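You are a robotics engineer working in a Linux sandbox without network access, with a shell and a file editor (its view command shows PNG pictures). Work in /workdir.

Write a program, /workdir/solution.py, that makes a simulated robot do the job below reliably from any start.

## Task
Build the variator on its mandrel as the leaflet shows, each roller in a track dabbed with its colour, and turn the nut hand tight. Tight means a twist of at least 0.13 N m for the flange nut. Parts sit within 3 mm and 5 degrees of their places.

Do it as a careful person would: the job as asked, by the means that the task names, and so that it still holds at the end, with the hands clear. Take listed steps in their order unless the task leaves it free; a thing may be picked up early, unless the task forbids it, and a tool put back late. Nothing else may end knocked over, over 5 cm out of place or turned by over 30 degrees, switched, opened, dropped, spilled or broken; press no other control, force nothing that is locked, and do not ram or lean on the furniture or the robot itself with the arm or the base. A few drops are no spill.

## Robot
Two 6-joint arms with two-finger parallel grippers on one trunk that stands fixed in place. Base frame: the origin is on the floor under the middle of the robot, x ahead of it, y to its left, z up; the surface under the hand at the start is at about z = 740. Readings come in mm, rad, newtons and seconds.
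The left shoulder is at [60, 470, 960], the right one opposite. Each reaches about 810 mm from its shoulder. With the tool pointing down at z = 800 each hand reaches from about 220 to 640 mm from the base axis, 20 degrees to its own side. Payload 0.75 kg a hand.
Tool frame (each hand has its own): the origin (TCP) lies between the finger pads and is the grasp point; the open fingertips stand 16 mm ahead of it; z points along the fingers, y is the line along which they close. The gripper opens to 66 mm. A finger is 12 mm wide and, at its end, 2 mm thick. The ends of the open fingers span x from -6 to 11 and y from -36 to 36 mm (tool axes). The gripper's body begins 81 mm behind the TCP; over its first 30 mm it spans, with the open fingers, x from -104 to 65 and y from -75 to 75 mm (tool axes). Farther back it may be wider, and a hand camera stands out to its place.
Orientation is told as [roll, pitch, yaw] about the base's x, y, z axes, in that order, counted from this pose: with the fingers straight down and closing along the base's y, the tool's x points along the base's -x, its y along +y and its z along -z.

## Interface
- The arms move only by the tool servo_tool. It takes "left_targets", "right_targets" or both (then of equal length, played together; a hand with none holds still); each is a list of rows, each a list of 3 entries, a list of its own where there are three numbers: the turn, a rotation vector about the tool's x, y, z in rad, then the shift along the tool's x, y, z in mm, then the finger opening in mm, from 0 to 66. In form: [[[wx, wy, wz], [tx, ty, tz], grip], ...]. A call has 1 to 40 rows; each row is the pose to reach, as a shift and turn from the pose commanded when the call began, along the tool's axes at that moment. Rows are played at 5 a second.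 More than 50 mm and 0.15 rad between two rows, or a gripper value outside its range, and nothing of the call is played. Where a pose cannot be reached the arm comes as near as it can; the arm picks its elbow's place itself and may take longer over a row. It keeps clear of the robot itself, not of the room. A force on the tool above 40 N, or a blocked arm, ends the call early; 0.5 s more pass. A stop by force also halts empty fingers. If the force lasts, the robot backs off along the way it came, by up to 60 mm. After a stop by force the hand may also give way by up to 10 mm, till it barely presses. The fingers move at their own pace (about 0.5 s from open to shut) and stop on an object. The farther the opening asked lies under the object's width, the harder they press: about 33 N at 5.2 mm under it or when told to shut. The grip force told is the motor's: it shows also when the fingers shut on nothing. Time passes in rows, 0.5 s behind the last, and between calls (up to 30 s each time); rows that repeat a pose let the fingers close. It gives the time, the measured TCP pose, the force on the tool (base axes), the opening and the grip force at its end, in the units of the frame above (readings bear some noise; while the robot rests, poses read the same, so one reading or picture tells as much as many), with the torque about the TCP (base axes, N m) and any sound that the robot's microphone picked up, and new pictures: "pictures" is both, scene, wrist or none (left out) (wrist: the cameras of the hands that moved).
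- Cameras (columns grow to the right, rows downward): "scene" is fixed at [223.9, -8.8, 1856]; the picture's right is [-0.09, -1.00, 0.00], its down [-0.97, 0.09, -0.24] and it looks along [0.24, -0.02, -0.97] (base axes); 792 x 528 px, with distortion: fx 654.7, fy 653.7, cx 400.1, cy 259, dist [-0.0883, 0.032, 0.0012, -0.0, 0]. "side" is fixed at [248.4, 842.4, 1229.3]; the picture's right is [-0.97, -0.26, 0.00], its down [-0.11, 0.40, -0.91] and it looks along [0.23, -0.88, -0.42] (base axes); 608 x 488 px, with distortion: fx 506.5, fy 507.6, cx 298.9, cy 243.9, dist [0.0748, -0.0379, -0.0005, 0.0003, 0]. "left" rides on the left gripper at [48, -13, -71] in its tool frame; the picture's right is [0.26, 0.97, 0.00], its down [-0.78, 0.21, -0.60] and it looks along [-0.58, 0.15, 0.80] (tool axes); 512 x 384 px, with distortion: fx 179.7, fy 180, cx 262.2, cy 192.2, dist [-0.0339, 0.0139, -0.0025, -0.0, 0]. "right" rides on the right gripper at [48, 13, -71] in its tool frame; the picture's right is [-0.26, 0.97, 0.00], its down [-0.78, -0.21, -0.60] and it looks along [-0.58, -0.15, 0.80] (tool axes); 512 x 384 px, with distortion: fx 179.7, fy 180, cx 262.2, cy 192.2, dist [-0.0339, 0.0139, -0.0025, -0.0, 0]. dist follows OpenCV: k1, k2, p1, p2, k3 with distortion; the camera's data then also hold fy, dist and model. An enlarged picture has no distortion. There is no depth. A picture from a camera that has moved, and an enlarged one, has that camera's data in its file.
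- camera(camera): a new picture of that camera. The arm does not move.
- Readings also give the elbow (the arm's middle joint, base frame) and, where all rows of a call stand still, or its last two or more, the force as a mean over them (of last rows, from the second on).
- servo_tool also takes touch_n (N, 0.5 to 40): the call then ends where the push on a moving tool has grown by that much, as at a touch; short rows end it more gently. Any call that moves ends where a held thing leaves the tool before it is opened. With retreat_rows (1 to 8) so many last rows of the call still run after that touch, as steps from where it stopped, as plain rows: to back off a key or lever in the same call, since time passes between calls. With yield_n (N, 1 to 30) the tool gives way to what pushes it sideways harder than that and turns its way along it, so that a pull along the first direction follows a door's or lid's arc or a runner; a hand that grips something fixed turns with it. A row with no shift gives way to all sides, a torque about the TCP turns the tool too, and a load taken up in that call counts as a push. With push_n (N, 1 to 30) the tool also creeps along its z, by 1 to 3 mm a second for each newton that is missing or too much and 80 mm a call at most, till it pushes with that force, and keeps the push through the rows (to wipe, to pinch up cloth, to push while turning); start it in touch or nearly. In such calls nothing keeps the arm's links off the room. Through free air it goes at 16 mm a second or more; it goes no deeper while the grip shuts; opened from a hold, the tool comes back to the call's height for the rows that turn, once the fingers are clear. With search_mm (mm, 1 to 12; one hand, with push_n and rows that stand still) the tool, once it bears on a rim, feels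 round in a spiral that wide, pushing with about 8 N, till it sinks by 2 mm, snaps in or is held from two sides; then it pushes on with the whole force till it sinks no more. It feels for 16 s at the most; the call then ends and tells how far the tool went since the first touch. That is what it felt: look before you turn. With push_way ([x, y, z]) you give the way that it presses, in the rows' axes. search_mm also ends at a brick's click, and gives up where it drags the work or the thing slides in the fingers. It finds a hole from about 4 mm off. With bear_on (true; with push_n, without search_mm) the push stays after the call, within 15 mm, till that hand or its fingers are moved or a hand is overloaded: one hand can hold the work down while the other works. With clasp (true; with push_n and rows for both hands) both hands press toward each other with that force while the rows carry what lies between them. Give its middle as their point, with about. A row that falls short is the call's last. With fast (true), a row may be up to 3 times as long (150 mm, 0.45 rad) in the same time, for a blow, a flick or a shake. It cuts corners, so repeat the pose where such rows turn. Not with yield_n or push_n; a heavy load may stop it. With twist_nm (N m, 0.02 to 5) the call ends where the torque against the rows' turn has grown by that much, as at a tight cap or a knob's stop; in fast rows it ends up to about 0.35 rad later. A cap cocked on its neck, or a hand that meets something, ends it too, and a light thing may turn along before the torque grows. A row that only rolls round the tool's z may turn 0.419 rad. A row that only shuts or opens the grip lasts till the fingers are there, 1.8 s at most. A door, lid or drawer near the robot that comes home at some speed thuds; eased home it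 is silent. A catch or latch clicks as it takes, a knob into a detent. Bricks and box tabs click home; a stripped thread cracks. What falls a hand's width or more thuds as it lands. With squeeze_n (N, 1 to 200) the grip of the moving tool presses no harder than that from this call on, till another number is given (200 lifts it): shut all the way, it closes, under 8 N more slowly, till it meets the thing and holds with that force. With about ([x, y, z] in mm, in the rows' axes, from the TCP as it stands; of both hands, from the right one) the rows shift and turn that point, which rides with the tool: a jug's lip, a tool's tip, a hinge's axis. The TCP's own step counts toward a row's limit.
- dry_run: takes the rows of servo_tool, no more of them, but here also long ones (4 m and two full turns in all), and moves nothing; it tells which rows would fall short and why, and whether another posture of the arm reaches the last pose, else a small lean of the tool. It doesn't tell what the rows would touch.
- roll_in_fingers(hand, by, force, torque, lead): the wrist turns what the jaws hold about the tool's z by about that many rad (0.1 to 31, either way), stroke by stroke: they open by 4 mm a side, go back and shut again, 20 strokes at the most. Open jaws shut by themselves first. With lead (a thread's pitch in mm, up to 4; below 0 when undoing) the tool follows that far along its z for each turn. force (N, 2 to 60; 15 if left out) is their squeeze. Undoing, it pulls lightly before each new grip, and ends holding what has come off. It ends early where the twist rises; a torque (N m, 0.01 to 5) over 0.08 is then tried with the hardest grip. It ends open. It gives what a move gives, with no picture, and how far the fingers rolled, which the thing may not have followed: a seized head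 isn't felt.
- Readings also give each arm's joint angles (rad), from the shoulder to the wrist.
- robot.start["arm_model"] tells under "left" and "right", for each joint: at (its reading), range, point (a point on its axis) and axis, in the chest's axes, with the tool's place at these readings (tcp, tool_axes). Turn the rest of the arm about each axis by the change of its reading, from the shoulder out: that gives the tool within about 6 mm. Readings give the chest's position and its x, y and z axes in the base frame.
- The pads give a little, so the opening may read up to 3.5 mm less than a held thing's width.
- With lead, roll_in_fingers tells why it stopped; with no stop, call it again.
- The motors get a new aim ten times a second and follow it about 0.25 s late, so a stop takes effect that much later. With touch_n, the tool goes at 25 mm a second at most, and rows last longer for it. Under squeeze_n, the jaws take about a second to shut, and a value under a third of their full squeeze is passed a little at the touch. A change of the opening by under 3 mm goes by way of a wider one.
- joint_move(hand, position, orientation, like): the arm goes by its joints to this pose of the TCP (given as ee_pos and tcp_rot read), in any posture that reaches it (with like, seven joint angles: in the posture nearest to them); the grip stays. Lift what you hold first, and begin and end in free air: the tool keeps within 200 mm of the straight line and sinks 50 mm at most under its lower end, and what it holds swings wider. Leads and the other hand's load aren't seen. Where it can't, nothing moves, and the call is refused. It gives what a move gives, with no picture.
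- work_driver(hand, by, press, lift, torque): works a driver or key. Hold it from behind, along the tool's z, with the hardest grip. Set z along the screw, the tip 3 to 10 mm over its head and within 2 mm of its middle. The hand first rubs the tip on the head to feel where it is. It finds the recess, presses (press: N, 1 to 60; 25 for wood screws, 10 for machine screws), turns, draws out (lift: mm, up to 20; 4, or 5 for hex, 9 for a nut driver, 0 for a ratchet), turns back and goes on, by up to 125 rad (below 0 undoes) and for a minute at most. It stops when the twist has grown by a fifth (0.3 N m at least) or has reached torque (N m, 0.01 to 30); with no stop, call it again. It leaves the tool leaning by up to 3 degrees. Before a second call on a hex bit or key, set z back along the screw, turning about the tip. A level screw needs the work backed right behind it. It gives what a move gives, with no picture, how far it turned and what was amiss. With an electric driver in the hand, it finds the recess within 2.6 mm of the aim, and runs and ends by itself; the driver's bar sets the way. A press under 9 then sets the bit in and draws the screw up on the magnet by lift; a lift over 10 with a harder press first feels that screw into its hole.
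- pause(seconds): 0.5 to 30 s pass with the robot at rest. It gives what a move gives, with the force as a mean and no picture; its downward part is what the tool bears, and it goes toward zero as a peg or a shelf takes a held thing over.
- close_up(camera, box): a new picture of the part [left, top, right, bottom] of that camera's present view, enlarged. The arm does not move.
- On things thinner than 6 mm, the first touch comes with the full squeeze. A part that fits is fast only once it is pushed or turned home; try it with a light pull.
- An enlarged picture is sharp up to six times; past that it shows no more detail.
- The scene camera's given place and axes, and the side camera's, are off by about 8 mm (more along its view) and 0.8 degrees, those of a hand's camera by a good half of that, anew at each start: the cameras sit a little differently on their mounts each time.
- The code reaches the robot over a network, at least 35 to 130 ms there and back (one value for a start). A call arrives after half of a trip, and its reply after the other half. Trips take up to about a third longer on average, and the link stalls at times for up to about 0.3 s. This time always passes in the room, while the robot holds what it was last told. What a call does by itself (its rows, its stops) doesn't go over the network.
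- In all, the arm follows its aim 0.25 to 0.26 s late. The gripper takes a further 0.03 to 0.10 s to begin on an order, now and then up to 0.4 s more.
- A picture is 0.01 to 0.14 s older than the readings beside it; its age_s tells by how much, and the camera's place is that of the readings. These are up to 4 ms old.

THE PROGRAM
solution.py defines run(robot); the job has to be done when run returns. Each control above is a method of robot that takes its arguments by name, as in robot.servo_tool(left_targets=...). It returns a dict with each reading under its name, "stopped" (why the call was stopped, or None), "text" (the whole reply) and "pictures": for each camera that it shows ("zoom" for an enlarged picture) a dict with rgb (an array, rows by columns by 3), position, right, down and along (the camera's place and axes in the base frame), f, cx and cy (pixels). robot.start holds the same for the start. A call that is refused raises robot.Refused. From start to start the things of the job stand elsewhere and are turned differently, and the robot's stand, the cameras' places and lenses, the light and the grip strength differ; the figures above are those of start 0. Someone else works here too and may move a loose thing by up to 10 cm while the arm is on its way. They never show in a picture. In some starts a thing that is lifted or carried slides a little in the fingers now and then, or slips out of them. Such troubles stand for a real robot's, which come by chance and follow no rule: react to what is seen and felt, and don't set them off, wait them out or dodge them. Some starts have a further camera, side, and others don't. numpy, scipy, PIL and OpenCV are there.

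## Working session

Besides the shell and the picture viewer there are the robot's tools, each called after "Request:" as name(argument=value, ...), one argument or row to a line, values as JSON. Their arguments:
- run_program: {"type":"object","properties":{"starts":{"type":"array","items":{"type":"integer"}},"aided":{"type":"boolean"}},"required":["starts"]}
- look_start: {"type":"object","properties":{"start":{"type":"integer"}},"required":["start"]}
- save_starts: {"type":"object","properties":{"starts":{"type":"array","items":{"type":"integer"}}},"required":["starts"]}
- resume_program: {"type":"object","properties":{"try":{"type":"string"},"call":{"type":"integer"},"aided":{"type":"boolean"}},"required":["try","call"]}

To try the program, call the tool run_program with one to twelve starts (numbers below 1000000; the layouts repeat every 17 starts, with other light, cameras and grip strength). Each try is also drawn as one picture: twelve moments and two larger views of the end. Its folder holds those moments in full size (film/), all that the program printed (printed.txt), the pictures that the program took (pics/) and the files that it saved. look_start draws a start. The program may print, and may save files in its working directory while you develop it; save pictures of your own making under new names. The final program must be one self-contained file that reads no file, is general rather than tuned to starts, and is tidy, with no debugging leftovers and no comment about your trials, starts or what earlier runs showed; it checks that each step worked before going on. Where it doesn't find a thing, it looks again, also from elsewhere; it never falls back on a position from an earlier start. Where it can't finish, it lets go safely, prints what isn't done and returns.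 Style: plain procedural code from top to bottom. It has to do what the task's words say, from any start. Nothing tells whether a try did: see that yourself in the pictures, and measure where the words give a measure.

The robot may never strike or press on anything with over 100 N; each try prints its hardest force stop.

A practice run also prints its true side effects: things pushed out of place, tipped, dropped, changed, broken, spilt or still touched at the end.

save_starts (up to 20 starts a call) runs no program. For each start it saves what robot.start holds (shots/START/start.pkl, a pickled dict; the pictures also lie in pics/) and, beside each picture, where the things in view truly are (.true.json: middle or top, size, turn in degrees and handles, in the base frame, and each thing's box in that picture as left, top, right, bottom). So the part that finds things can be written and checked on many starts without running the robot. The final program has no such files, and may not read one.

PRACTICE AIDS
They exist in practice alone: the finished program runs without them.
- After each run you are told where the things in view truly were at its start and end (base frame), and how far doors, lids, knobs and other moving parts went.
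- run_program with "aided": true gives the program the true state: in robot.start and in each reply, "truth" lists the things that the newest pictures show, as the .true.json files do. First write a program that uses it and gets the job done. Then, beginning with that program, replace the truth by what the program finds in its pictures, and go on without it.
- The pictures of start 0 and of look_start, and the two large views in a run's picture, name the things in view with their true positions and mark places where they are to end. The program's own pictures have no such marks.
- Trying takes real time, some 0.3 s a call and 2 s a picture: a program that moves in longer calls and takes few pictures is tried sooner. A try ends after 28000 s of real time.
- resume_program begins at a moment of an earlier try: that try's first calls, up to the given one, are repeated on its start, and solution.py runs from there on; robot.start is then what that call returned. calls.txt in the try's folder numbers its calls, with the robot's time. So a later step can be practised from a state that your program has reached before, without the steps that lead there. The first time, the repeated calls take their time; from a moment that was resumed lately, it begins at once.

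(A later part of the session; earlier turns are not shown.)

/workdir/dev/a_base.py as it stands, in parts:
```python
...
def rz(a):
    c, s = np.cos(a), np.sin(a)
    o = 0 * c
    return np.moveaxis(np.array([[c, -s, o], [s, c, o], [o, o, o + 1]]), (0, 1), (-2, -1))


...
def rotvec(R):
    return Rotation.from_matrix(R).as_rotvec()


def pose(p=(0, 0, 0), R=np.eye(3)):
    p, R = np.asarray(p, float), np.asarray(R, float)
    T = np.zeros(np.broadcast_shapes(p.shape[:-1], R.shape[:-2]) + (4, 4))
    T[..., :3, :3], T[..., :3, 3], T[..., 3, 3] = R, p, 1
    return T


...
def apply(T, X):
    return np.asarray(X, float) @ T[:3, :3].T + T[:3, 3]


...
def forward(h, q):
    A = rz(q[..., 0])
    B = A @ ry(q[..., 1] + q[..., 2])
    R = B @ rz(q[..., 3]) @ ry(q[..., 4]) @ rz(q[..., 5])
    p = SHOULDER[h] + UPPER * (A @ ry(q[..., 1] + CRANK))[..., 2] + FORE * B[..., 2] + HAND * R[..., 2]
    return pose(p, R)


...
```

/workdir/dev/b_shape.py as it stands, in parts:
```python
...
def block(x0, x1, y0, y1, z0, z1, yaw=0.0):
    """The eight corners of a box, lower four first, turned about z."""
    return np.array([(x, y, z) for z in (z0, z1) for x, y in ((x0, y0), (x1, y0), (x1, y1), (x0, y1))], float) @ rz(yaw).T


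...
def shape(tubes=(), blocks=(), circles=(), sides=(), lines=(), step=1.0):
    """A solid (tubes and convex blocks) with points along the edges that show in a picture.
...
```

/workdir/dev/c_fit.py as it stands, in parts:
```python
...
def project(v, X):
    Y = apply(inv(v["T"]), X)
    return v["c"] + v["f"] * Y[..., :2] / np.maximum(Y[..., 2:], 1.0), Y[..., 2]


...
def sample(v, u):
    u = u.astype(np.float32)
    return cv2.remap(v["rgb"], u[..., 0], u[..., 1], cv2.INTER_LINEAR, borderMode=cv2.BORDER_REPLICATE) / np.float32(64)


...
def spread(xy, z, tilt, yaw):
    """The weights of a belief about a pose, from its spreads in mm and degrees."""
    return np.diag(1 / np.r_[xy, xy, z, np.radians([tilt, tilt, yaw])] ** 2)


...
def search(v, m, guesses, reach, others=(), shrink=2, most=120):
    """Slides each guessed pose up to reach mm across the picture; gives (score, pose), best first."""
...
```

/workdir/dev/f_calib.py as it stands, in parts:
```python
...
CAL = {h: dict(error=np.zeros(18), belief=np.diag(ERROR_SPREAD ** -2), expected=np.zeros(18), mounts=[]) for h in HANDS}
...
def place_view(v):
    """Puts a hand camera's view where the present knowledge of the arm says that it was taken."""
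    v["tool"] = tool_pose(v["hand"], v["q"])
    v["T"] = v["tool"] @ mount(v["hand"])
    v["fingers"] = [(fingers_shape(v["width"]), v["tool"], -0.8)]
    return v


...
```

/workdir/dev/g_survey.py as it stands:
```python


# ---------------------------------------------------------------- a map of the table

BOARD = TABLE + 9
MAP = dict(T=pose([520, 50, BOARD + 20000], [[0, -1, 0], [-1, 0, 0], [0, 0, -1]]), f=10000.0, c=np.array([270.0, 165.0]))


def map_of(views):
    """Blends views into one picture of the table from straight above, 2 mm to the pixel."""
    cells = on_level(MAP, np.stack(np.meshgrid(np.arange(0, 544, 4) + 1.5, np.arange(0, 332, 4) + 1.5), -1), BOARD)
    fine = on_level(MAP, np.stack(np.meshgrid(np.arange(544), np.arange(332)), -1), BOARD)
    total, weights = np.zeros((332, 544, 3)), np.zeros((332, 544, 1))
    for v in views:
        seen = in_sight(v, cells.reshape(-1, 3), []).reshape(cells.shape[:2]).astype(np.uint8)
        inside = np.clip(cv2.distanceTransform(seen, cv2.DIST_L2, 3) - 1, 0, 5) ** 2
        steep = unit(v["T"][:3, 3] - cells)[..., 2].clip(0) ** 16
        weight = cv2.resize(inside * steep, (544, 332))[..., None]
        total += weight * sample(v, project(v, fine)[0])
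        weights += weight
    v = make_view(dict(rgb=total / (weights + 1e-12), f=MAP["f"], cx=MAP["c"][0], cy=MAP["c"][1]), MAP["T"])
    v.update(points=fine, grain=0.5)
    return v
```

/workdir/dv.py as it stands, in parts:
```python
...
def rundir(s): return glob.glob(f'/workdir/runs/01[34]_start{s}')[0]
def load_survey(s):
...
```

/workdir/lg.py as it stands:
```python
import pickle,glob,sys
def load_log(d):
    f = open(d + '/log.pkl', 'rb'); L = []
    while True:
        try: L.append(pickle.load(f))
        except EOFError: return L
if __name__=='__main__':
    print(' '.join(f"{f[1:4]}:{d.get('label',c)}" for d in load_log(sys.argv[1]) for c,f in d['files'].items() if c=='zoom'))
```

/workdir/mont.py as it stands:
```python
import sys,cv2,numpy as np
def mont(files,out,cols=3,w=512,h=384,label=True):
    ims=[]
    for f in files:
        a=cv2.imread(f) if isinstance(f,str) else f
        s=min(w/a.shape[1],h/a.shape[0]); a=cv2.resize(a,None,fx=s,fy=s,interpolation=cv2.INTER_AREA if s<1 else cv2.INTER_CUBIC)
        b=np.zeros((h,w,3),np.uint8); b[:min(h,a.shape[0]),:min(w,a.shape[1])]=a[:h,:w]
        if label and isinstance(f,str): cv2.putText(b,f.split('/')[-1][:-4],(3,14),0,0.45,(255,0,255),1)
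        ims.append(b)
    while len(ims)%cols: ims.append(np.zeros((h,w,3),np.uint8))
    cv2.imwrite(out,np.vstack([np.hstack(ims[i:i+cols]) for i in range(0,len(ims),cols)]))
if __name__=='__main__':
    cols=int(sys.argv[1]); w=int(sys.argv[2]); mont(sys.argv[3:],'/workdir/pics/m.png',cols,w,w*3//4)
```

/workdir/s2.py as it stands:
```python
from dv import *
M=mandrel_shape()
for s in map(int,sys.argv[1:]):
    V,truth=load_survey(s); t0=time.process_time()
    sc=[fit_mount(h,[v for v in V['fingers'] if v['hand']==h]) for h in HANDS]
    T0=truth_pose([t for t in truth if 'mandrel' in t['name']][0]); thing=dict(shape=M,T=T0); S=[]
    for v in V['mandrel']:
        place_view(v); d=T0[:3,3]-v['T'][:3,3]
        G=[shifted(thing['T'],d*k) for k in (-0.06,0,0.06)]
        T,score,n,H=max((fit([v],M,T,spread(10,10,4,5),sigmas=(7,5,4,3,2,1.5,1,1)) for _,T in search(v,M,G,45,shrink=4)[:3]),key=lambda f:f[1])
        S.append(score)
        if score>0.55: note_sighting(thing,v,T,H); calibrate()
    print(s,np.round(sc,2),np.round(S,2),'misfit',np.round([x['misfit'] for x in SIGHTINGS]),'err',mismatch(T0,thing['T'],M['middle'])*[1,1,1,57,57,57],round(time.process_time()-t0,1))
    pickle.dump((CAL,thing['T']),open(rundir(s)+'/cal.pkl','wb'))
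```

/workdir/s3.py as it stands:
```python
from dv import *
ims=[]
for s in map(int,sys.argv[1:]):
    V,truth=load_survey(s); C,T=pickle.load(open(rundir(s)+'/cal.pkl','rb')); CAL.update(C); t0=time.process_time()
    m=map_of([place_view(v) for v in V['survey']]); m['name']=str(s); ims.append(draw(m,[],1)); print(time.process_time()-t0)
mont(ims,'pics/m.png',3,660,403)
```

View /workdir/pics/m.png

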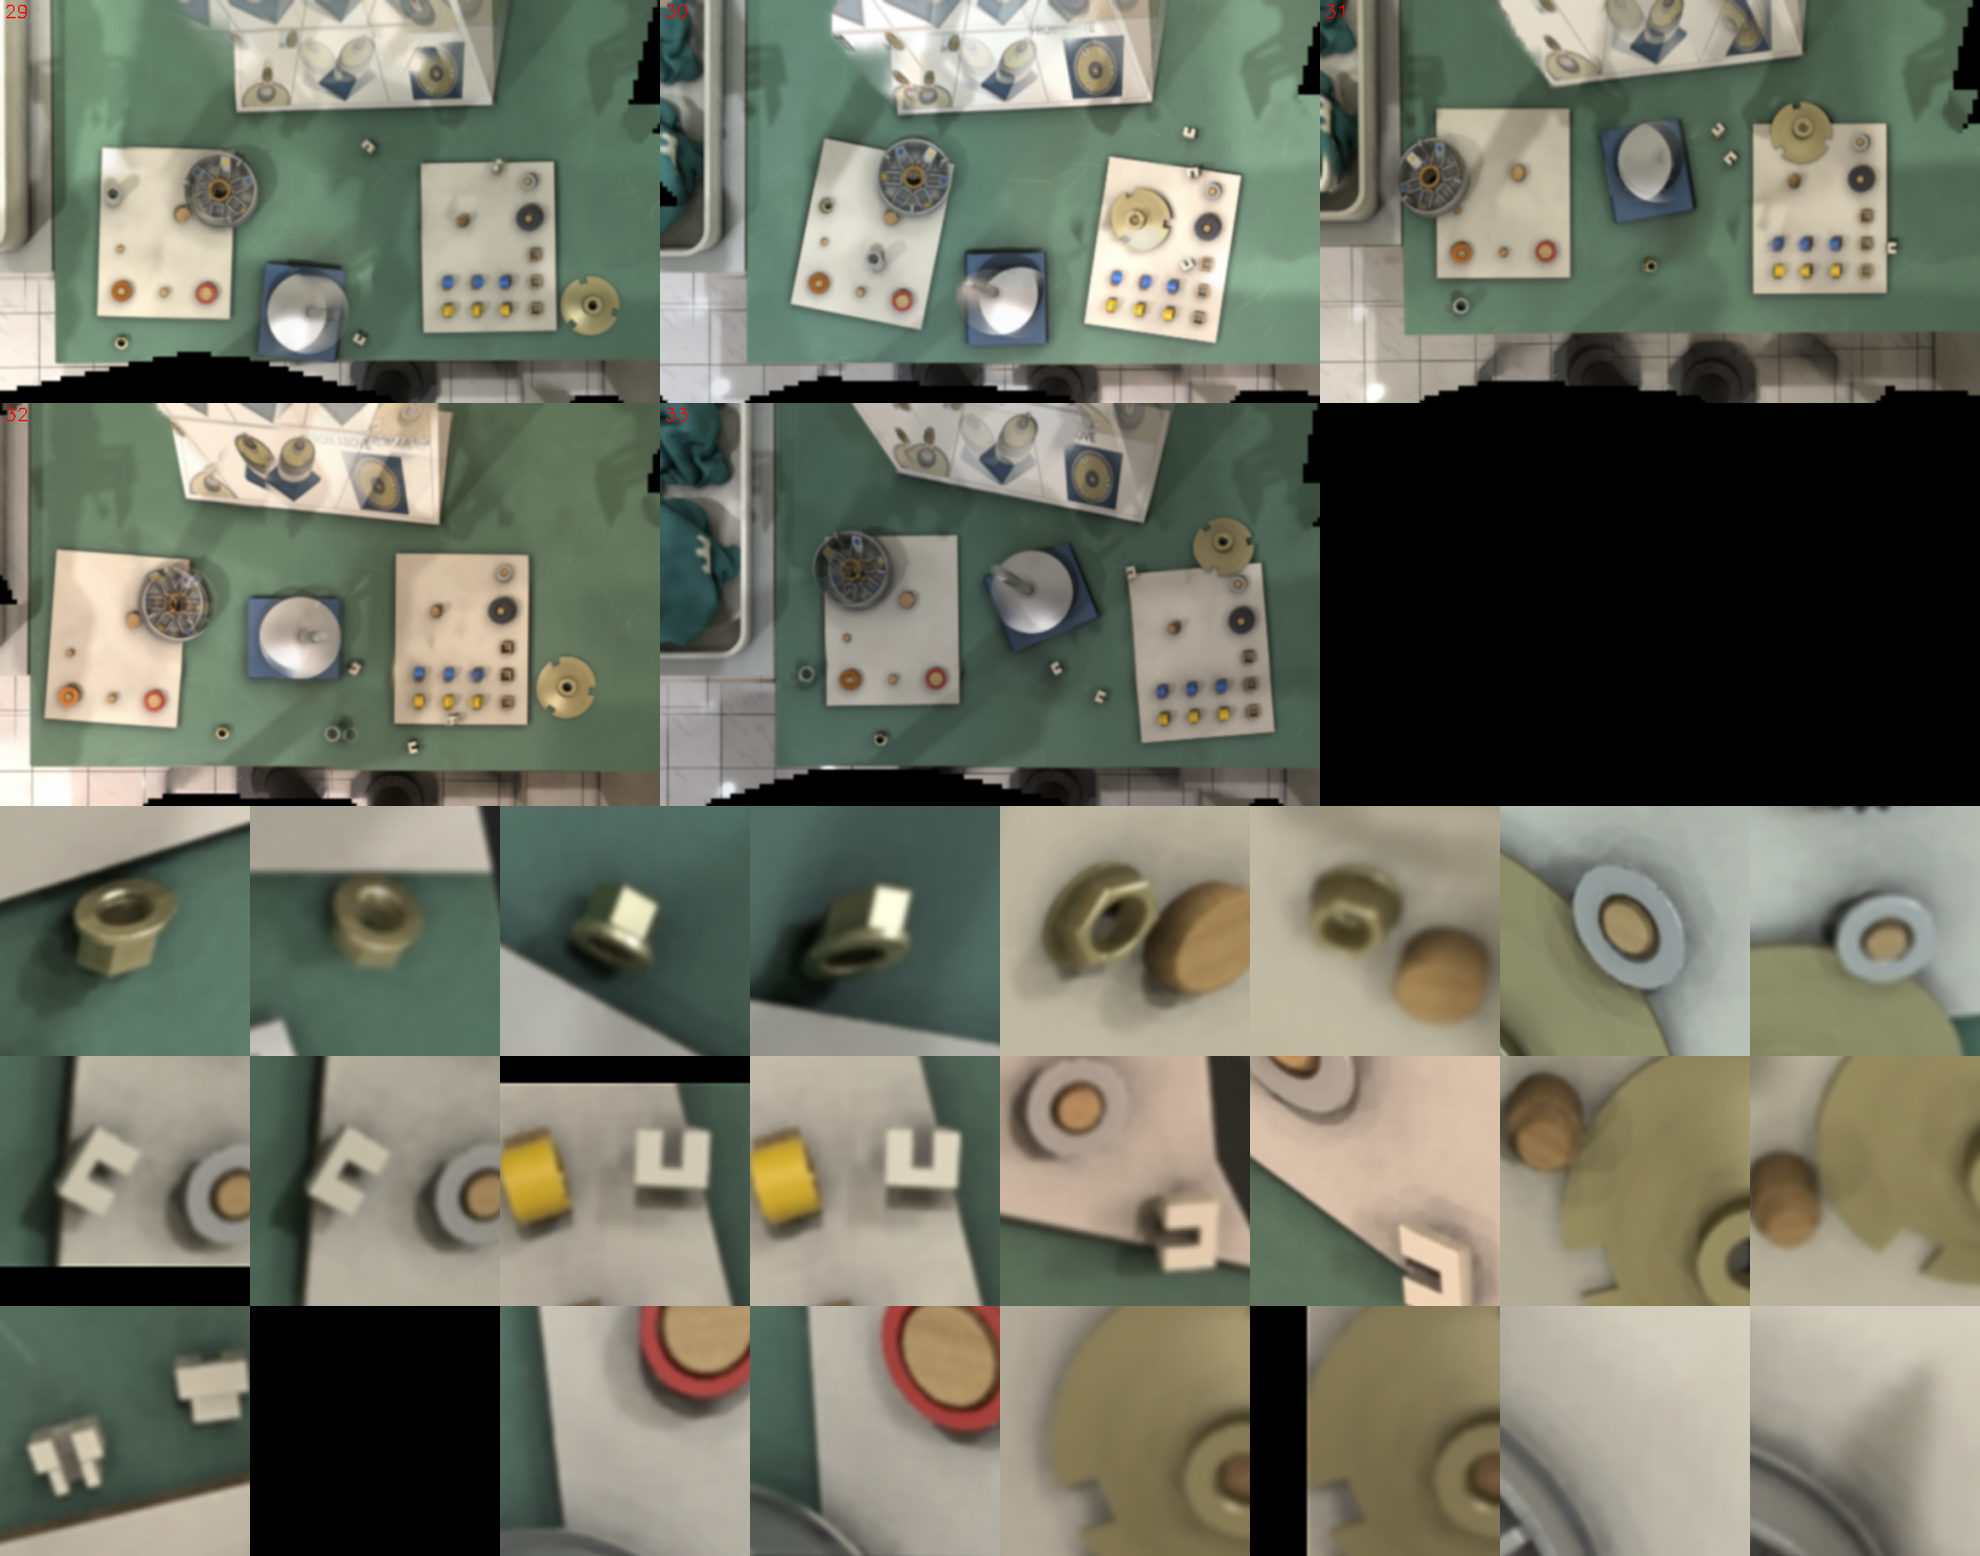

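```bash
cd /workdir
cat > t3.py <<'E'
from dv import *
for r in ('011_start11','012_start11'):
    L=[d for d in load_log('runs/'+r) if d['tag']=='s']
    tags=list(dict.fromkeys(d['kind'] for d in L))
    for t in tags:
        if t=='pre': continue
        S=[d for d in L if d['kind']==t]
        q=np.array([d['q'] for d in S]); a=np.array([d['aim'] for d in S]); 
        if q.ndim==2: q,a=q[:,None],a[:,None]
        out=[]
        for i in range(q.shape[1]):
            e=forward('left',q[3:,i])[:,:3,3]-forward('left',a[3:,i])[:,:3,3]; k=np.arange(len(e)); e=e-np.polyval(np.polyfit(k,e,1),k[:,None])
            out.append((e.std(0).round(2),(np.diff(e,axis=0).std(0)/1.41).round(2)))
        st=np.linalg.norm(np.diff(forward('left',a[:,0])[:,:3,3],axis=0),axis=1).mean()
        print(r,t,len(S),'step %.2f'%st,*[x for o in out for x in o])
E
python3 t3.py; cat dev/e8.py | head -45
```

```text
011_start11 .25 22 step 0.27 [0.28 0.29 0.37] [0.2  0.22 0.25] [0.27 0.4  0.57] [0.2  0.24 0.3 ]
011_start11 .5 22 step 0.54 [0.33 0.26 0.36] [0.17 0.22 0.29] [0.44 0.32 0.37] [0.23 0.33 0.28]
011_start11 1 22 step 1.07 [0.49 0.43 0.41] [0.34 0.36 0.39] [0.43 0.47 0.58] [0.38 0.37 0.54]
011_start11 2 22 step 2.11 [0.37 0.39 0.62] [0.31 0.38 0.53] [0.63 0.45 0.69] [0.53 0.39 0.52]
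011_start11 4 22 step 4.10 [0.63 0.69 0.61] [0.39 0.57 0.61] [0.56 0.56 0.46] [0.39 0.44 0.52]
011_start11 4in8 22 step 4.10 [0.37 0.58 0.61] [0.43 0.6  0.61] [0.67 0.48 0.85] [0.74 0.43 0.99]
011_start11 back 22 step 0.54 [0.57 0.59 0.57] [0.57 0.62 0.64] [0.57 0.54 0.85] [0.62 0.58 0.82]
011_start11 roll 22 step 0.27 [0.27 0.46 0.44] [0.22 0.32 0.25] [0.35 0.3  0.26] [0.33 0.28 0.21]
012_start11 jm.5 16 step 0.54 [0.24 0.33 0.22] [0.2  0.29 0.18] [0.16 0.31 0.11] [0.16 0.31 0.08]
012_start11 jm3 16 step 3.16 [0.42 0.32 0.32] [0.54 0.34 0.33] [0.25 0.38 0.39] [0.28 0.37 0.47]
012_start11 2x6 16 step 2.13 [0.48 0.37 0.32] [0.45 0.31 0.32] [0.28 0.36 0.41] [0.32 0.46 0.41]
012_start11 2 16 step 2.13 [0.34 0.41 0.46] [0.3  0.38 0.44] [0.42 0.41 0.47] [0.38 0.38 0.52]
012_start11 .08 16 step 0.09 [0.27 0.19 0.18] [0.17 0.15 0.12] [0.27 0.28 0.12] [0.17 0.23 0.09]
012_start11 .02 16 step 0.02 [0.05 0.08 0.04] [0.04 0.07 0.03] [0.07 0.04 0.07] [0.05 0.03 0.06]
012_start11 p0 5 step 2.20 [0. 0. 0.] [0. 0. 0.] [0. 0. 0.] [0. 0. 0.]
012_start11 p1 5 step 2.20 [0. 0. 0.] [0. 0. 0.] [0. 0. 0.] [0. 0. 0.]
012_start11 press 10 step 3.01 [0.16 0.12 1.34] [0.2  0.13 1.  ] [0.02 0.02 0.03] [0.03 0.03 0.03]
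def both(dq, rows, tag):
    kw = {}
    for h in HANDS:
        a = ARM[h]; D = inv(forward(h, a['aim'])) @ forward(h, a['aim'] + np.outer(rows, dq))
        kw[h + '_targets'] = [[rotvec(x[:3, :3]).tolist(), x[:3, 3].tolist(), 66] for x in D]
        a['aim'] = a['aim'] + rows[-1] * dq
    take_in(W['robot'].servo_tool(**kw))
    W['robot'].note('s', kind=tag, q=[ARM[h]['q'] for h in HANDS], aim=[ARM[h]['aim'] for h in HANDS])

def note(tag, **kw): W['robot'].note('s', kind=tag, q=[ARM[h]['q'] for h in HANDS], aim=[ARM[h]['aim'] for h in HANDS], **kw)
def jm(h, q):
    T = forward(h, q)
    r = take_in(W["robot"].joint_move(hand=h, position=T[:3, 3].tolist(), like=np.insert(q * SIGN[h], 2, 0).tolist(), orientation=Rotation.from_matrix(T[:3, :3] @ DOWN).as_euler("xyz").tolist()))
    ARM[h]["aim"] = q
    return r
def run(robot):
    W['robot'] = robot = Logged(robot)
    take_in(robot.start)
    for h in HANDS: wake(h)
    u = np.array([1.2, 1.0, 1.5, 2, -2.5, 2]) * 1e-3
    for tag, s, rows in (('jm.5', .5, [1]), ('jm3', 3, [1]), ('2x6', 2, [1] * 6), ('2', 2, [1]), ('.08', .08, [1]), ('.02', .02, [1])):
        for h in HANDS: follow(h, [inverse(h, pose([440, 250 if h == 'left' else -250, 980], tool_axes(0, 0.3)))], learn=False)
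        both(u * 30, [0.5, 1], 'pre')
        for i in range(16):
            if tag[0] == 'j':
                for h in HANDS: r = jm(h, ARM[h]['aim'] + u * s)
                note(tag, t=r['time_s'])
            else: both(u * s, np.array(rows, float), tag)
    h = 'left'
    for i in range(5):
        R = tool_axes(0, 0.3)
        follow(h, [inverse(h, pose([440, 250, z], R)) for z in (1000, 990, 980)], learn=False); note('p0')
        way = forward(h, ARM[h]['aim'])[2, :3] * -1
        r = take_in(robot.servo_tool(left_targets=[[[0, 0, 0], [0, 0, 0], 66]] * 5, push_n=3, push_way=way.tolist())); note('p1', text=r['text'], stopped=r['stopped'], t=r['time_s'])
        wake(h)
    R = tool_axes(0, 0)
    ARM[h]['grip'] = 0.0
    follow(h, [inverse(h, pose([470, 455, z], R)) for z in (950, 800, 775)], learn=False)
    for z in np.arange(773, 715, -3.0):
        r = follow(h, [ARM[h]['q']], learn=False) if False else play(h, [inverse(h, pose([470, 455, z], R)) + lag(h, ARM[h]['q'], np.array([1, 1, 1, 1, 0, 1]))] * 3, pictures='wrist' if z > 772 else 'none')
        note('press', z=z, f=r['left_ft_force'], mf=r.get('left_mean force'))
        if r['stopped'] or r['left_ft_force'][2] > 20: break
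    follow(h, [inverse(h, pose([470, 455, 900], R))], learn=False)
```

```bash
cd /workdir
cat > s5.py <<'E'
from dv import *
b=block(-140,140,-110,110,0,9); B=shape(blocks=[b],lines=b[BLOCK_EDGES[4:8]],step=4)
acc={};OUT={}
for s in range(17,34):
    V,truth=load_survey(s); C,T=pickle.load(open(rundir(s)+'/cal.pkl','rb')); CAL.update(C)
    S=[place_view(v) for v in V['survey']]; m=map_of(S)
    for side,y in (('L',330),('R',-210)):
        f=search(m,B,[pose([500,y,740],rz(a)) for a in np.radians(np.arange(-15,16,3))],170,shrink=1,most=200)
        T,sc,n,H=fit([m],B,f[0][1],spread(10,.01,.01,5),sigmas=(3,2,1.5,1))
        T2,sc2,n,H=fit(S,B,T,spread(10,3,1,5),sigmas=(4,3,2,1.5,1))
        print(s,side,round(f[0][0],2),round(sc,2),round(sc2,2),T2[:3,3],np.degrees(rotvec(T2[:3,:3])))
        g=np.stack(np.meshgrid(np.arange(150,-150,-.5),np.arange(120,-120,-.5),[9.],indexing='ij'),-1)[:,:,0]
        acc.setdefault(side,[]).append(sample(m,project(m,apply(T,g))[0]))
        OUT[s,side]=T2
pickle.dump(OUT,open('boards.pkl','wb'))
im=np.hstack([np.median(acc[k],0) for k in 'LR']).astype(np.uint8)[...,::-1].copy()
for k in range(0,600,40): cv2.line(im,(0,k+20),(960,k+20),(0,0,255),1) if k%120==40 else None
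cv2.imwrite('pics/m.png',im)
E
python3 s5.py
```

```text
17 L 0.28 0.84 0.74 [474.48 250.64 737.81] [0.18 0.12 4.8 ]
17 R 0.42 0.94 0.88 [ 487.95 -226.29  737.69] [ 0.08 -0.08  0.5 ]
18 L 0.38 0.89 0.92 [532.97 409.45 736.44] [-0.01 -0.11  2.27]
18 R 0.4 0.87 0.68 [ 562.37 -140.42  737.04] [ 0.72 -0.43  3.09]
19 L 0.3 0.86 0.83 [367.89 328.1  737.14] [-0.16  0.01  1.16]
19 R 0.34 0.93 0.93 [ 395.21 -175.78  737.84] [-0.06  0.23  4.2 ]
20 L 0.29 0.94 0.88 [456.07 380.21 737.94] [-0.29  0.28 -7.67]
20 R 0.3 0.83 0.72 [ 445.03 -136.51  739.6 ] [-0.69  0.06  4.14]
21 L 0.29 0.92 0.86 [522.36 304.43 737.29] [ 0.03 -0.1  -7.3 ]
21 R 0.37 0.86 0.85 [ 472.4  -206.26  737.42] [-0.25 -0.17 -5.62]
22 L 0.28 0.78 0.75 [442.4  306.17 737.46] [-0.3   0.16  1.62]
22 R 0.44 0.94 0.83 [ 432.87 -193.84  737.5 ] [-0.38 -0.39  0.29]
23 L 0.39 0.86 0.72 [448.14 309.15 738.59] [ 0.05  0.16 -0.23]
23 R 0.44 0.93 0.86 [ 446.6  -189.81  738.53] [ 0.34 -0.09 -0.16]
24 L 0.39 0.87 0.84 [449.92 310.56 736.78] [-0.1  -0.03 -0.27]
24 R 0.38 0.95 0.94 [ 435.3  -211.62  737.21] [ 0.05 -0.    3.77]
25 L 0.37 0.85 0.79 [455.46 309.26 737.27] [-0.05 -0.01 -0.16]
25 R 0.41 0.91 0.83 [ 452.41 -191.59  738.4 ] [-0.51  0.41 -0.39]
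26 L 0.38 0.93 0.97 [573.61 378.4  737.33] [-0.01  0.05  5.26]
26 R 0.39 0.85 0.76 [ 554.55 -134.98  738.49] [-0.21  0.08  0.11]
27 L 0.33 0.81 0.82 [471.29 397.12 736.93] [ 0.09 -0.04 -8.76]
27 R 0.41 0.94 0.89 [ 445.22 -166.8   737.63] [0.02 0.05 3.31]
28 L 0.3 0.82 0.72 [522.04 309.52 737.66] [ 0.53 -0.38 -7.06]
28 R 0.42 0.94 0.87 [ 500.55 -190.72  737.4 ] [-0.33 -0.05 -0.2 ]
29 L 0.29 0.83 0.67 [468.58 317.18 736.54] [-0.11 -0.   -1.86]
29 R 0.39 0.94 0.85 [ 444.19 -214.66  736.73] [0.08 0.1  1.01]
30 L 0.3 0.85 0.75 [465.75 240.29 738.24] [  0.06   0.42 -11.41]
30 R 0.38 0.94 0.93 [ 440.01 -237.75  737.75] [ 0.02 -0.06 -8.55]
31 L 0.39 0.88 0.88 [533.3  288.85 737.88] [0.12 0.05 0.24]
31 R 0.39 0.89 0.83 [ 507.68 -233.24  737.8 ] [ 0.09 -0.14  0.26]
32 L 0.29 0.86 0.82 [462.83 398.81 737.57] [ 0.14 -0.07 -4.17]
32 R 0.43 0.96 0.82 [ 461.63 -169.63  737.49] [-0.27 -0.08 -0.53]
33 L 0.33 0.83 0.77 [493.5  208.49 737.89] [-0.28  0.33  0.69]
33 R 0.3 0.9 0.79 [ 439.17 -301.77  738.6 ] [-0.44 -0.2   4.64]
```

View /workdir/pics/m.png

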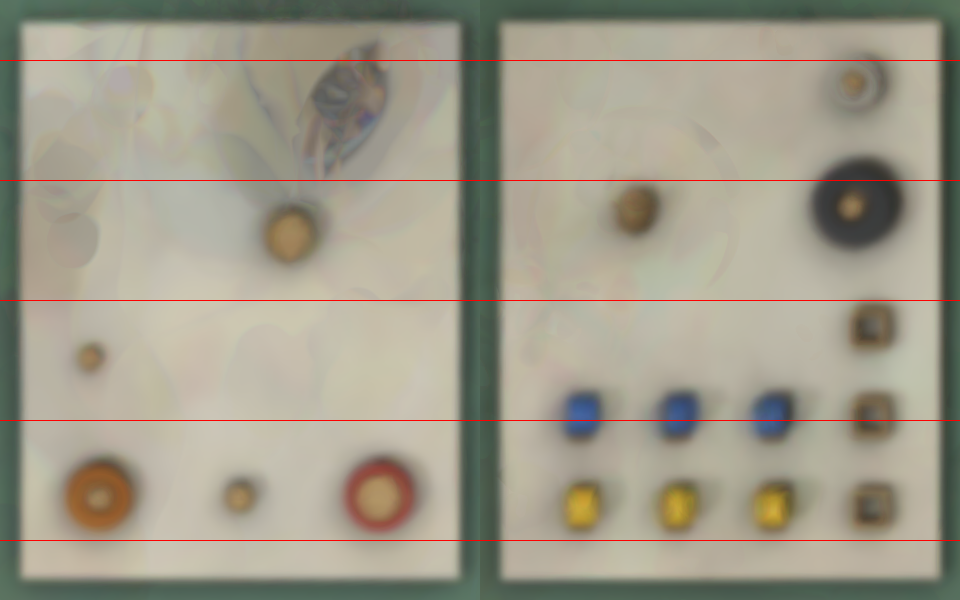

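```bash
cd /workdir; ls -la . dev; wc -l dev/*.py
```

```text
.:
total 224
drwxr-xr-x  7 agent agent  4096 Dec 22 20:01 .
drwxr-xr-x 22 root  root   4096 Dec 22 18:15 ..
-rw-r--r--  1 agent agent  1261 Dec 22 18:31 an1.py
-rw-r--r--  1 agent agent   586 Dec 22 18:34 an2.py
-rw-r--r--  1 agent agent  1502 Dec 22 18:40 an3.py
-rw-r--r--  1 agent agent   365 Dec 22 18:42 an4.py
-rw-r--r--  1 agent agent  5770 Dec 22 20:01 boards.pkl
-rw-r--r--  1 agent agent  1888 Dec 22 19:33 c1.py
-rw-r--r--  1 agent agent   547 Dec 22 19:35 c2.py
-rw-r--r--  1 agent agent  3082 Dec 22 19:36 c3.py
drwxr-xr-x  2 agent agent  4096 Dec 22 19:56 dev
-rw-r--r--  1 agent agent  1921 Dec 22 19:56 dv.py
-rw-r--r--  1 agent agent   702 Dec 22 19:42 f1.py
-rw-r--r--  1 agent agent  2229 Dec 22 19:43 f2.py
-rw-r--r--  1 agent agent 24945 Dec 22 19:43 fing.pkl
-rw-r--r--  1 agent agent   322 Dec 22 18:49 lg.py
-rw-r--r--  1 agent agent   289 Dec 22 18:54 m1.py
-rw-r--r--  1 agent agent  2844 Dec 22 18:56 m2.py
-rw-r--r--  1 agent agent   932 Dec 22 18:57 m3.py
-rw-r--r--  1 agent agent  2043 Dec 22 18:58 m4.py
-rw-r--r--  1 agent agent  3130 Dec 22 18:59 m5.py
-rw-r--r--  1 agent agent   928 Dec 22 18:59 m6.py
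-rw-r--r--  1 agent agent  4369 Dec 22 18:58 meas.py
-rw-r--r--  1 agent agent   788 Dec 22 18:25 mont.py
-rw-r--r--  1 agent agent  4012 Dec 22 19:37 o1.txt
-rw-r--r--  1 agent agent  4130 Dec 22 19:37 o2.txt
drwxr-xr-x  2 agent agent  4096 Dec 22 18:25 pics
-rw-r--r--  1 agent agent  1149 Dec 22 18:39 plot.py
-rw-r--r--  1 agent agent  2161 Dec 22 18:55 pul.pkl
-rw-r--r--  1 agent agent  2388 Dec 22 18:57 pul2.pkl
drwxr-xr-x 37 agent agent  4096 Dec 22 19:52 runs
-rw-r--r--  1 agent agent  1791 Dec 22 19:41 s1.py
-rw-r--r--  1 agent agent   912 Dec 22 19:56 s2.py
-rw-r--r--  1 agent agent   331 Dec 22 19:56 s3.py
-rw-r--r--  1 agent agent  1133 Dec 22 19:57 s4.py
-rw-r--r--  1 agent agent  1143 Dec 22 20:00 s5.py
drwxr-xr-x 24 agent agent  4096 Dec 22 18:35 shots
-rw-r--r--  1 agent agent   521 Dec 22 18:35 show_truth.py
-rw-r--r--  1 agent agent 11229 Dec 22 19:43 solution.py
drwxr-xr-x  3 agent agent  4096 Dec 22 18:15 start0
-rw-r--r--  1 agent agent   683 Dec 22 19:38 t1.py
-rw-r--r--  1 agent agent   532 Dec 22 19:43 t2.py
-rw-r--r--  1 agent agent   815 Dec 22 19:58 t3.py

dev:
total 104
drwxr-xr-x 2 agent agent 4096 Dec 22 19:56 .
drwxr-xr-x 7 agent agent 4096 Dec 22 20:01 ..
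-rw-r--r-- 1 agent agent 2670 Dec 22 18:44 a_base.py
-rw-r--r-- 1 agent agent 5092 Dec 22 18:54 b_shape.py
-rw-r--r-- 1 agent agent 7828 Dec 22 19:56 c_fit.py
-rw-r--r-- 1 agent agent 3555 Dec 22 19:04 d_arm.py
-rw-r--r-- 1 agent agent  691 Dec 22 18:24 e1.py
-rw-r--r-- 1 agent agent 1064 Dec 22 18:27 e2.py
-rw-r--r-- 1 agent agent 1046 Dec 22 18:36 e3.py
-rw-r--r-- 1 agent agent 1187 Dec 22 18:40 e4.py
-rw-r--r-- 1 agent agent 1980 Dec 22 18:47 e5.py
-rw-r--r-- 1 agent agent 3893 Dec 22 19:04 e6.py
-rw-r--r-- 1 agent agent 1069 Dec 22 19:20 e7.py
-rw-r--r-- 1 agent agent 2530 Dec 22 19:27 e8.py
-rw-r--r-- 1 agent agent 1488 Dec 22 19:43 e9.py
-rw-r--r-- 1 agent agent 5159 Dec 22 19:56 e_parts.py
-rw-r--r-- 1 agent agent 5849 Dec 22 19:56 f_calib.py
-rw-r--r-- 1 agent agent 4481 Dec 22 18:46 g1.py
-rw-r--r-- 1 agent agent 1195 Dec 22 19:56 g_survey.py
-rw-r--r-- 1 agent agent 3971 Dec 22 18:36 lib0.py
-rw-r--r-- 1 agent agent 1249 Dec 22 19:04 z_log.py
   86 dev/a_base.py
   97 dev/b_shape.py
  171 dev/c_fit.py
   83 dev/d_arm.py
   18 dev/e1.py
   19 dev/e2.py
   20 dev/e3.py
   24 dev/e4.py
   31 dev/e5.py
   64 dev/e6.py
   17 dev/e7.py
   43 dev/e8.py
   28 dev/e9.py
   93 dev/e_parts.py
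  127 dev/f_calib.py
   75 dev/g1.py
   23 dev/g_survey.py
   84 dev/lib0.py
   31 dev/z_log.py
 1134 total
```

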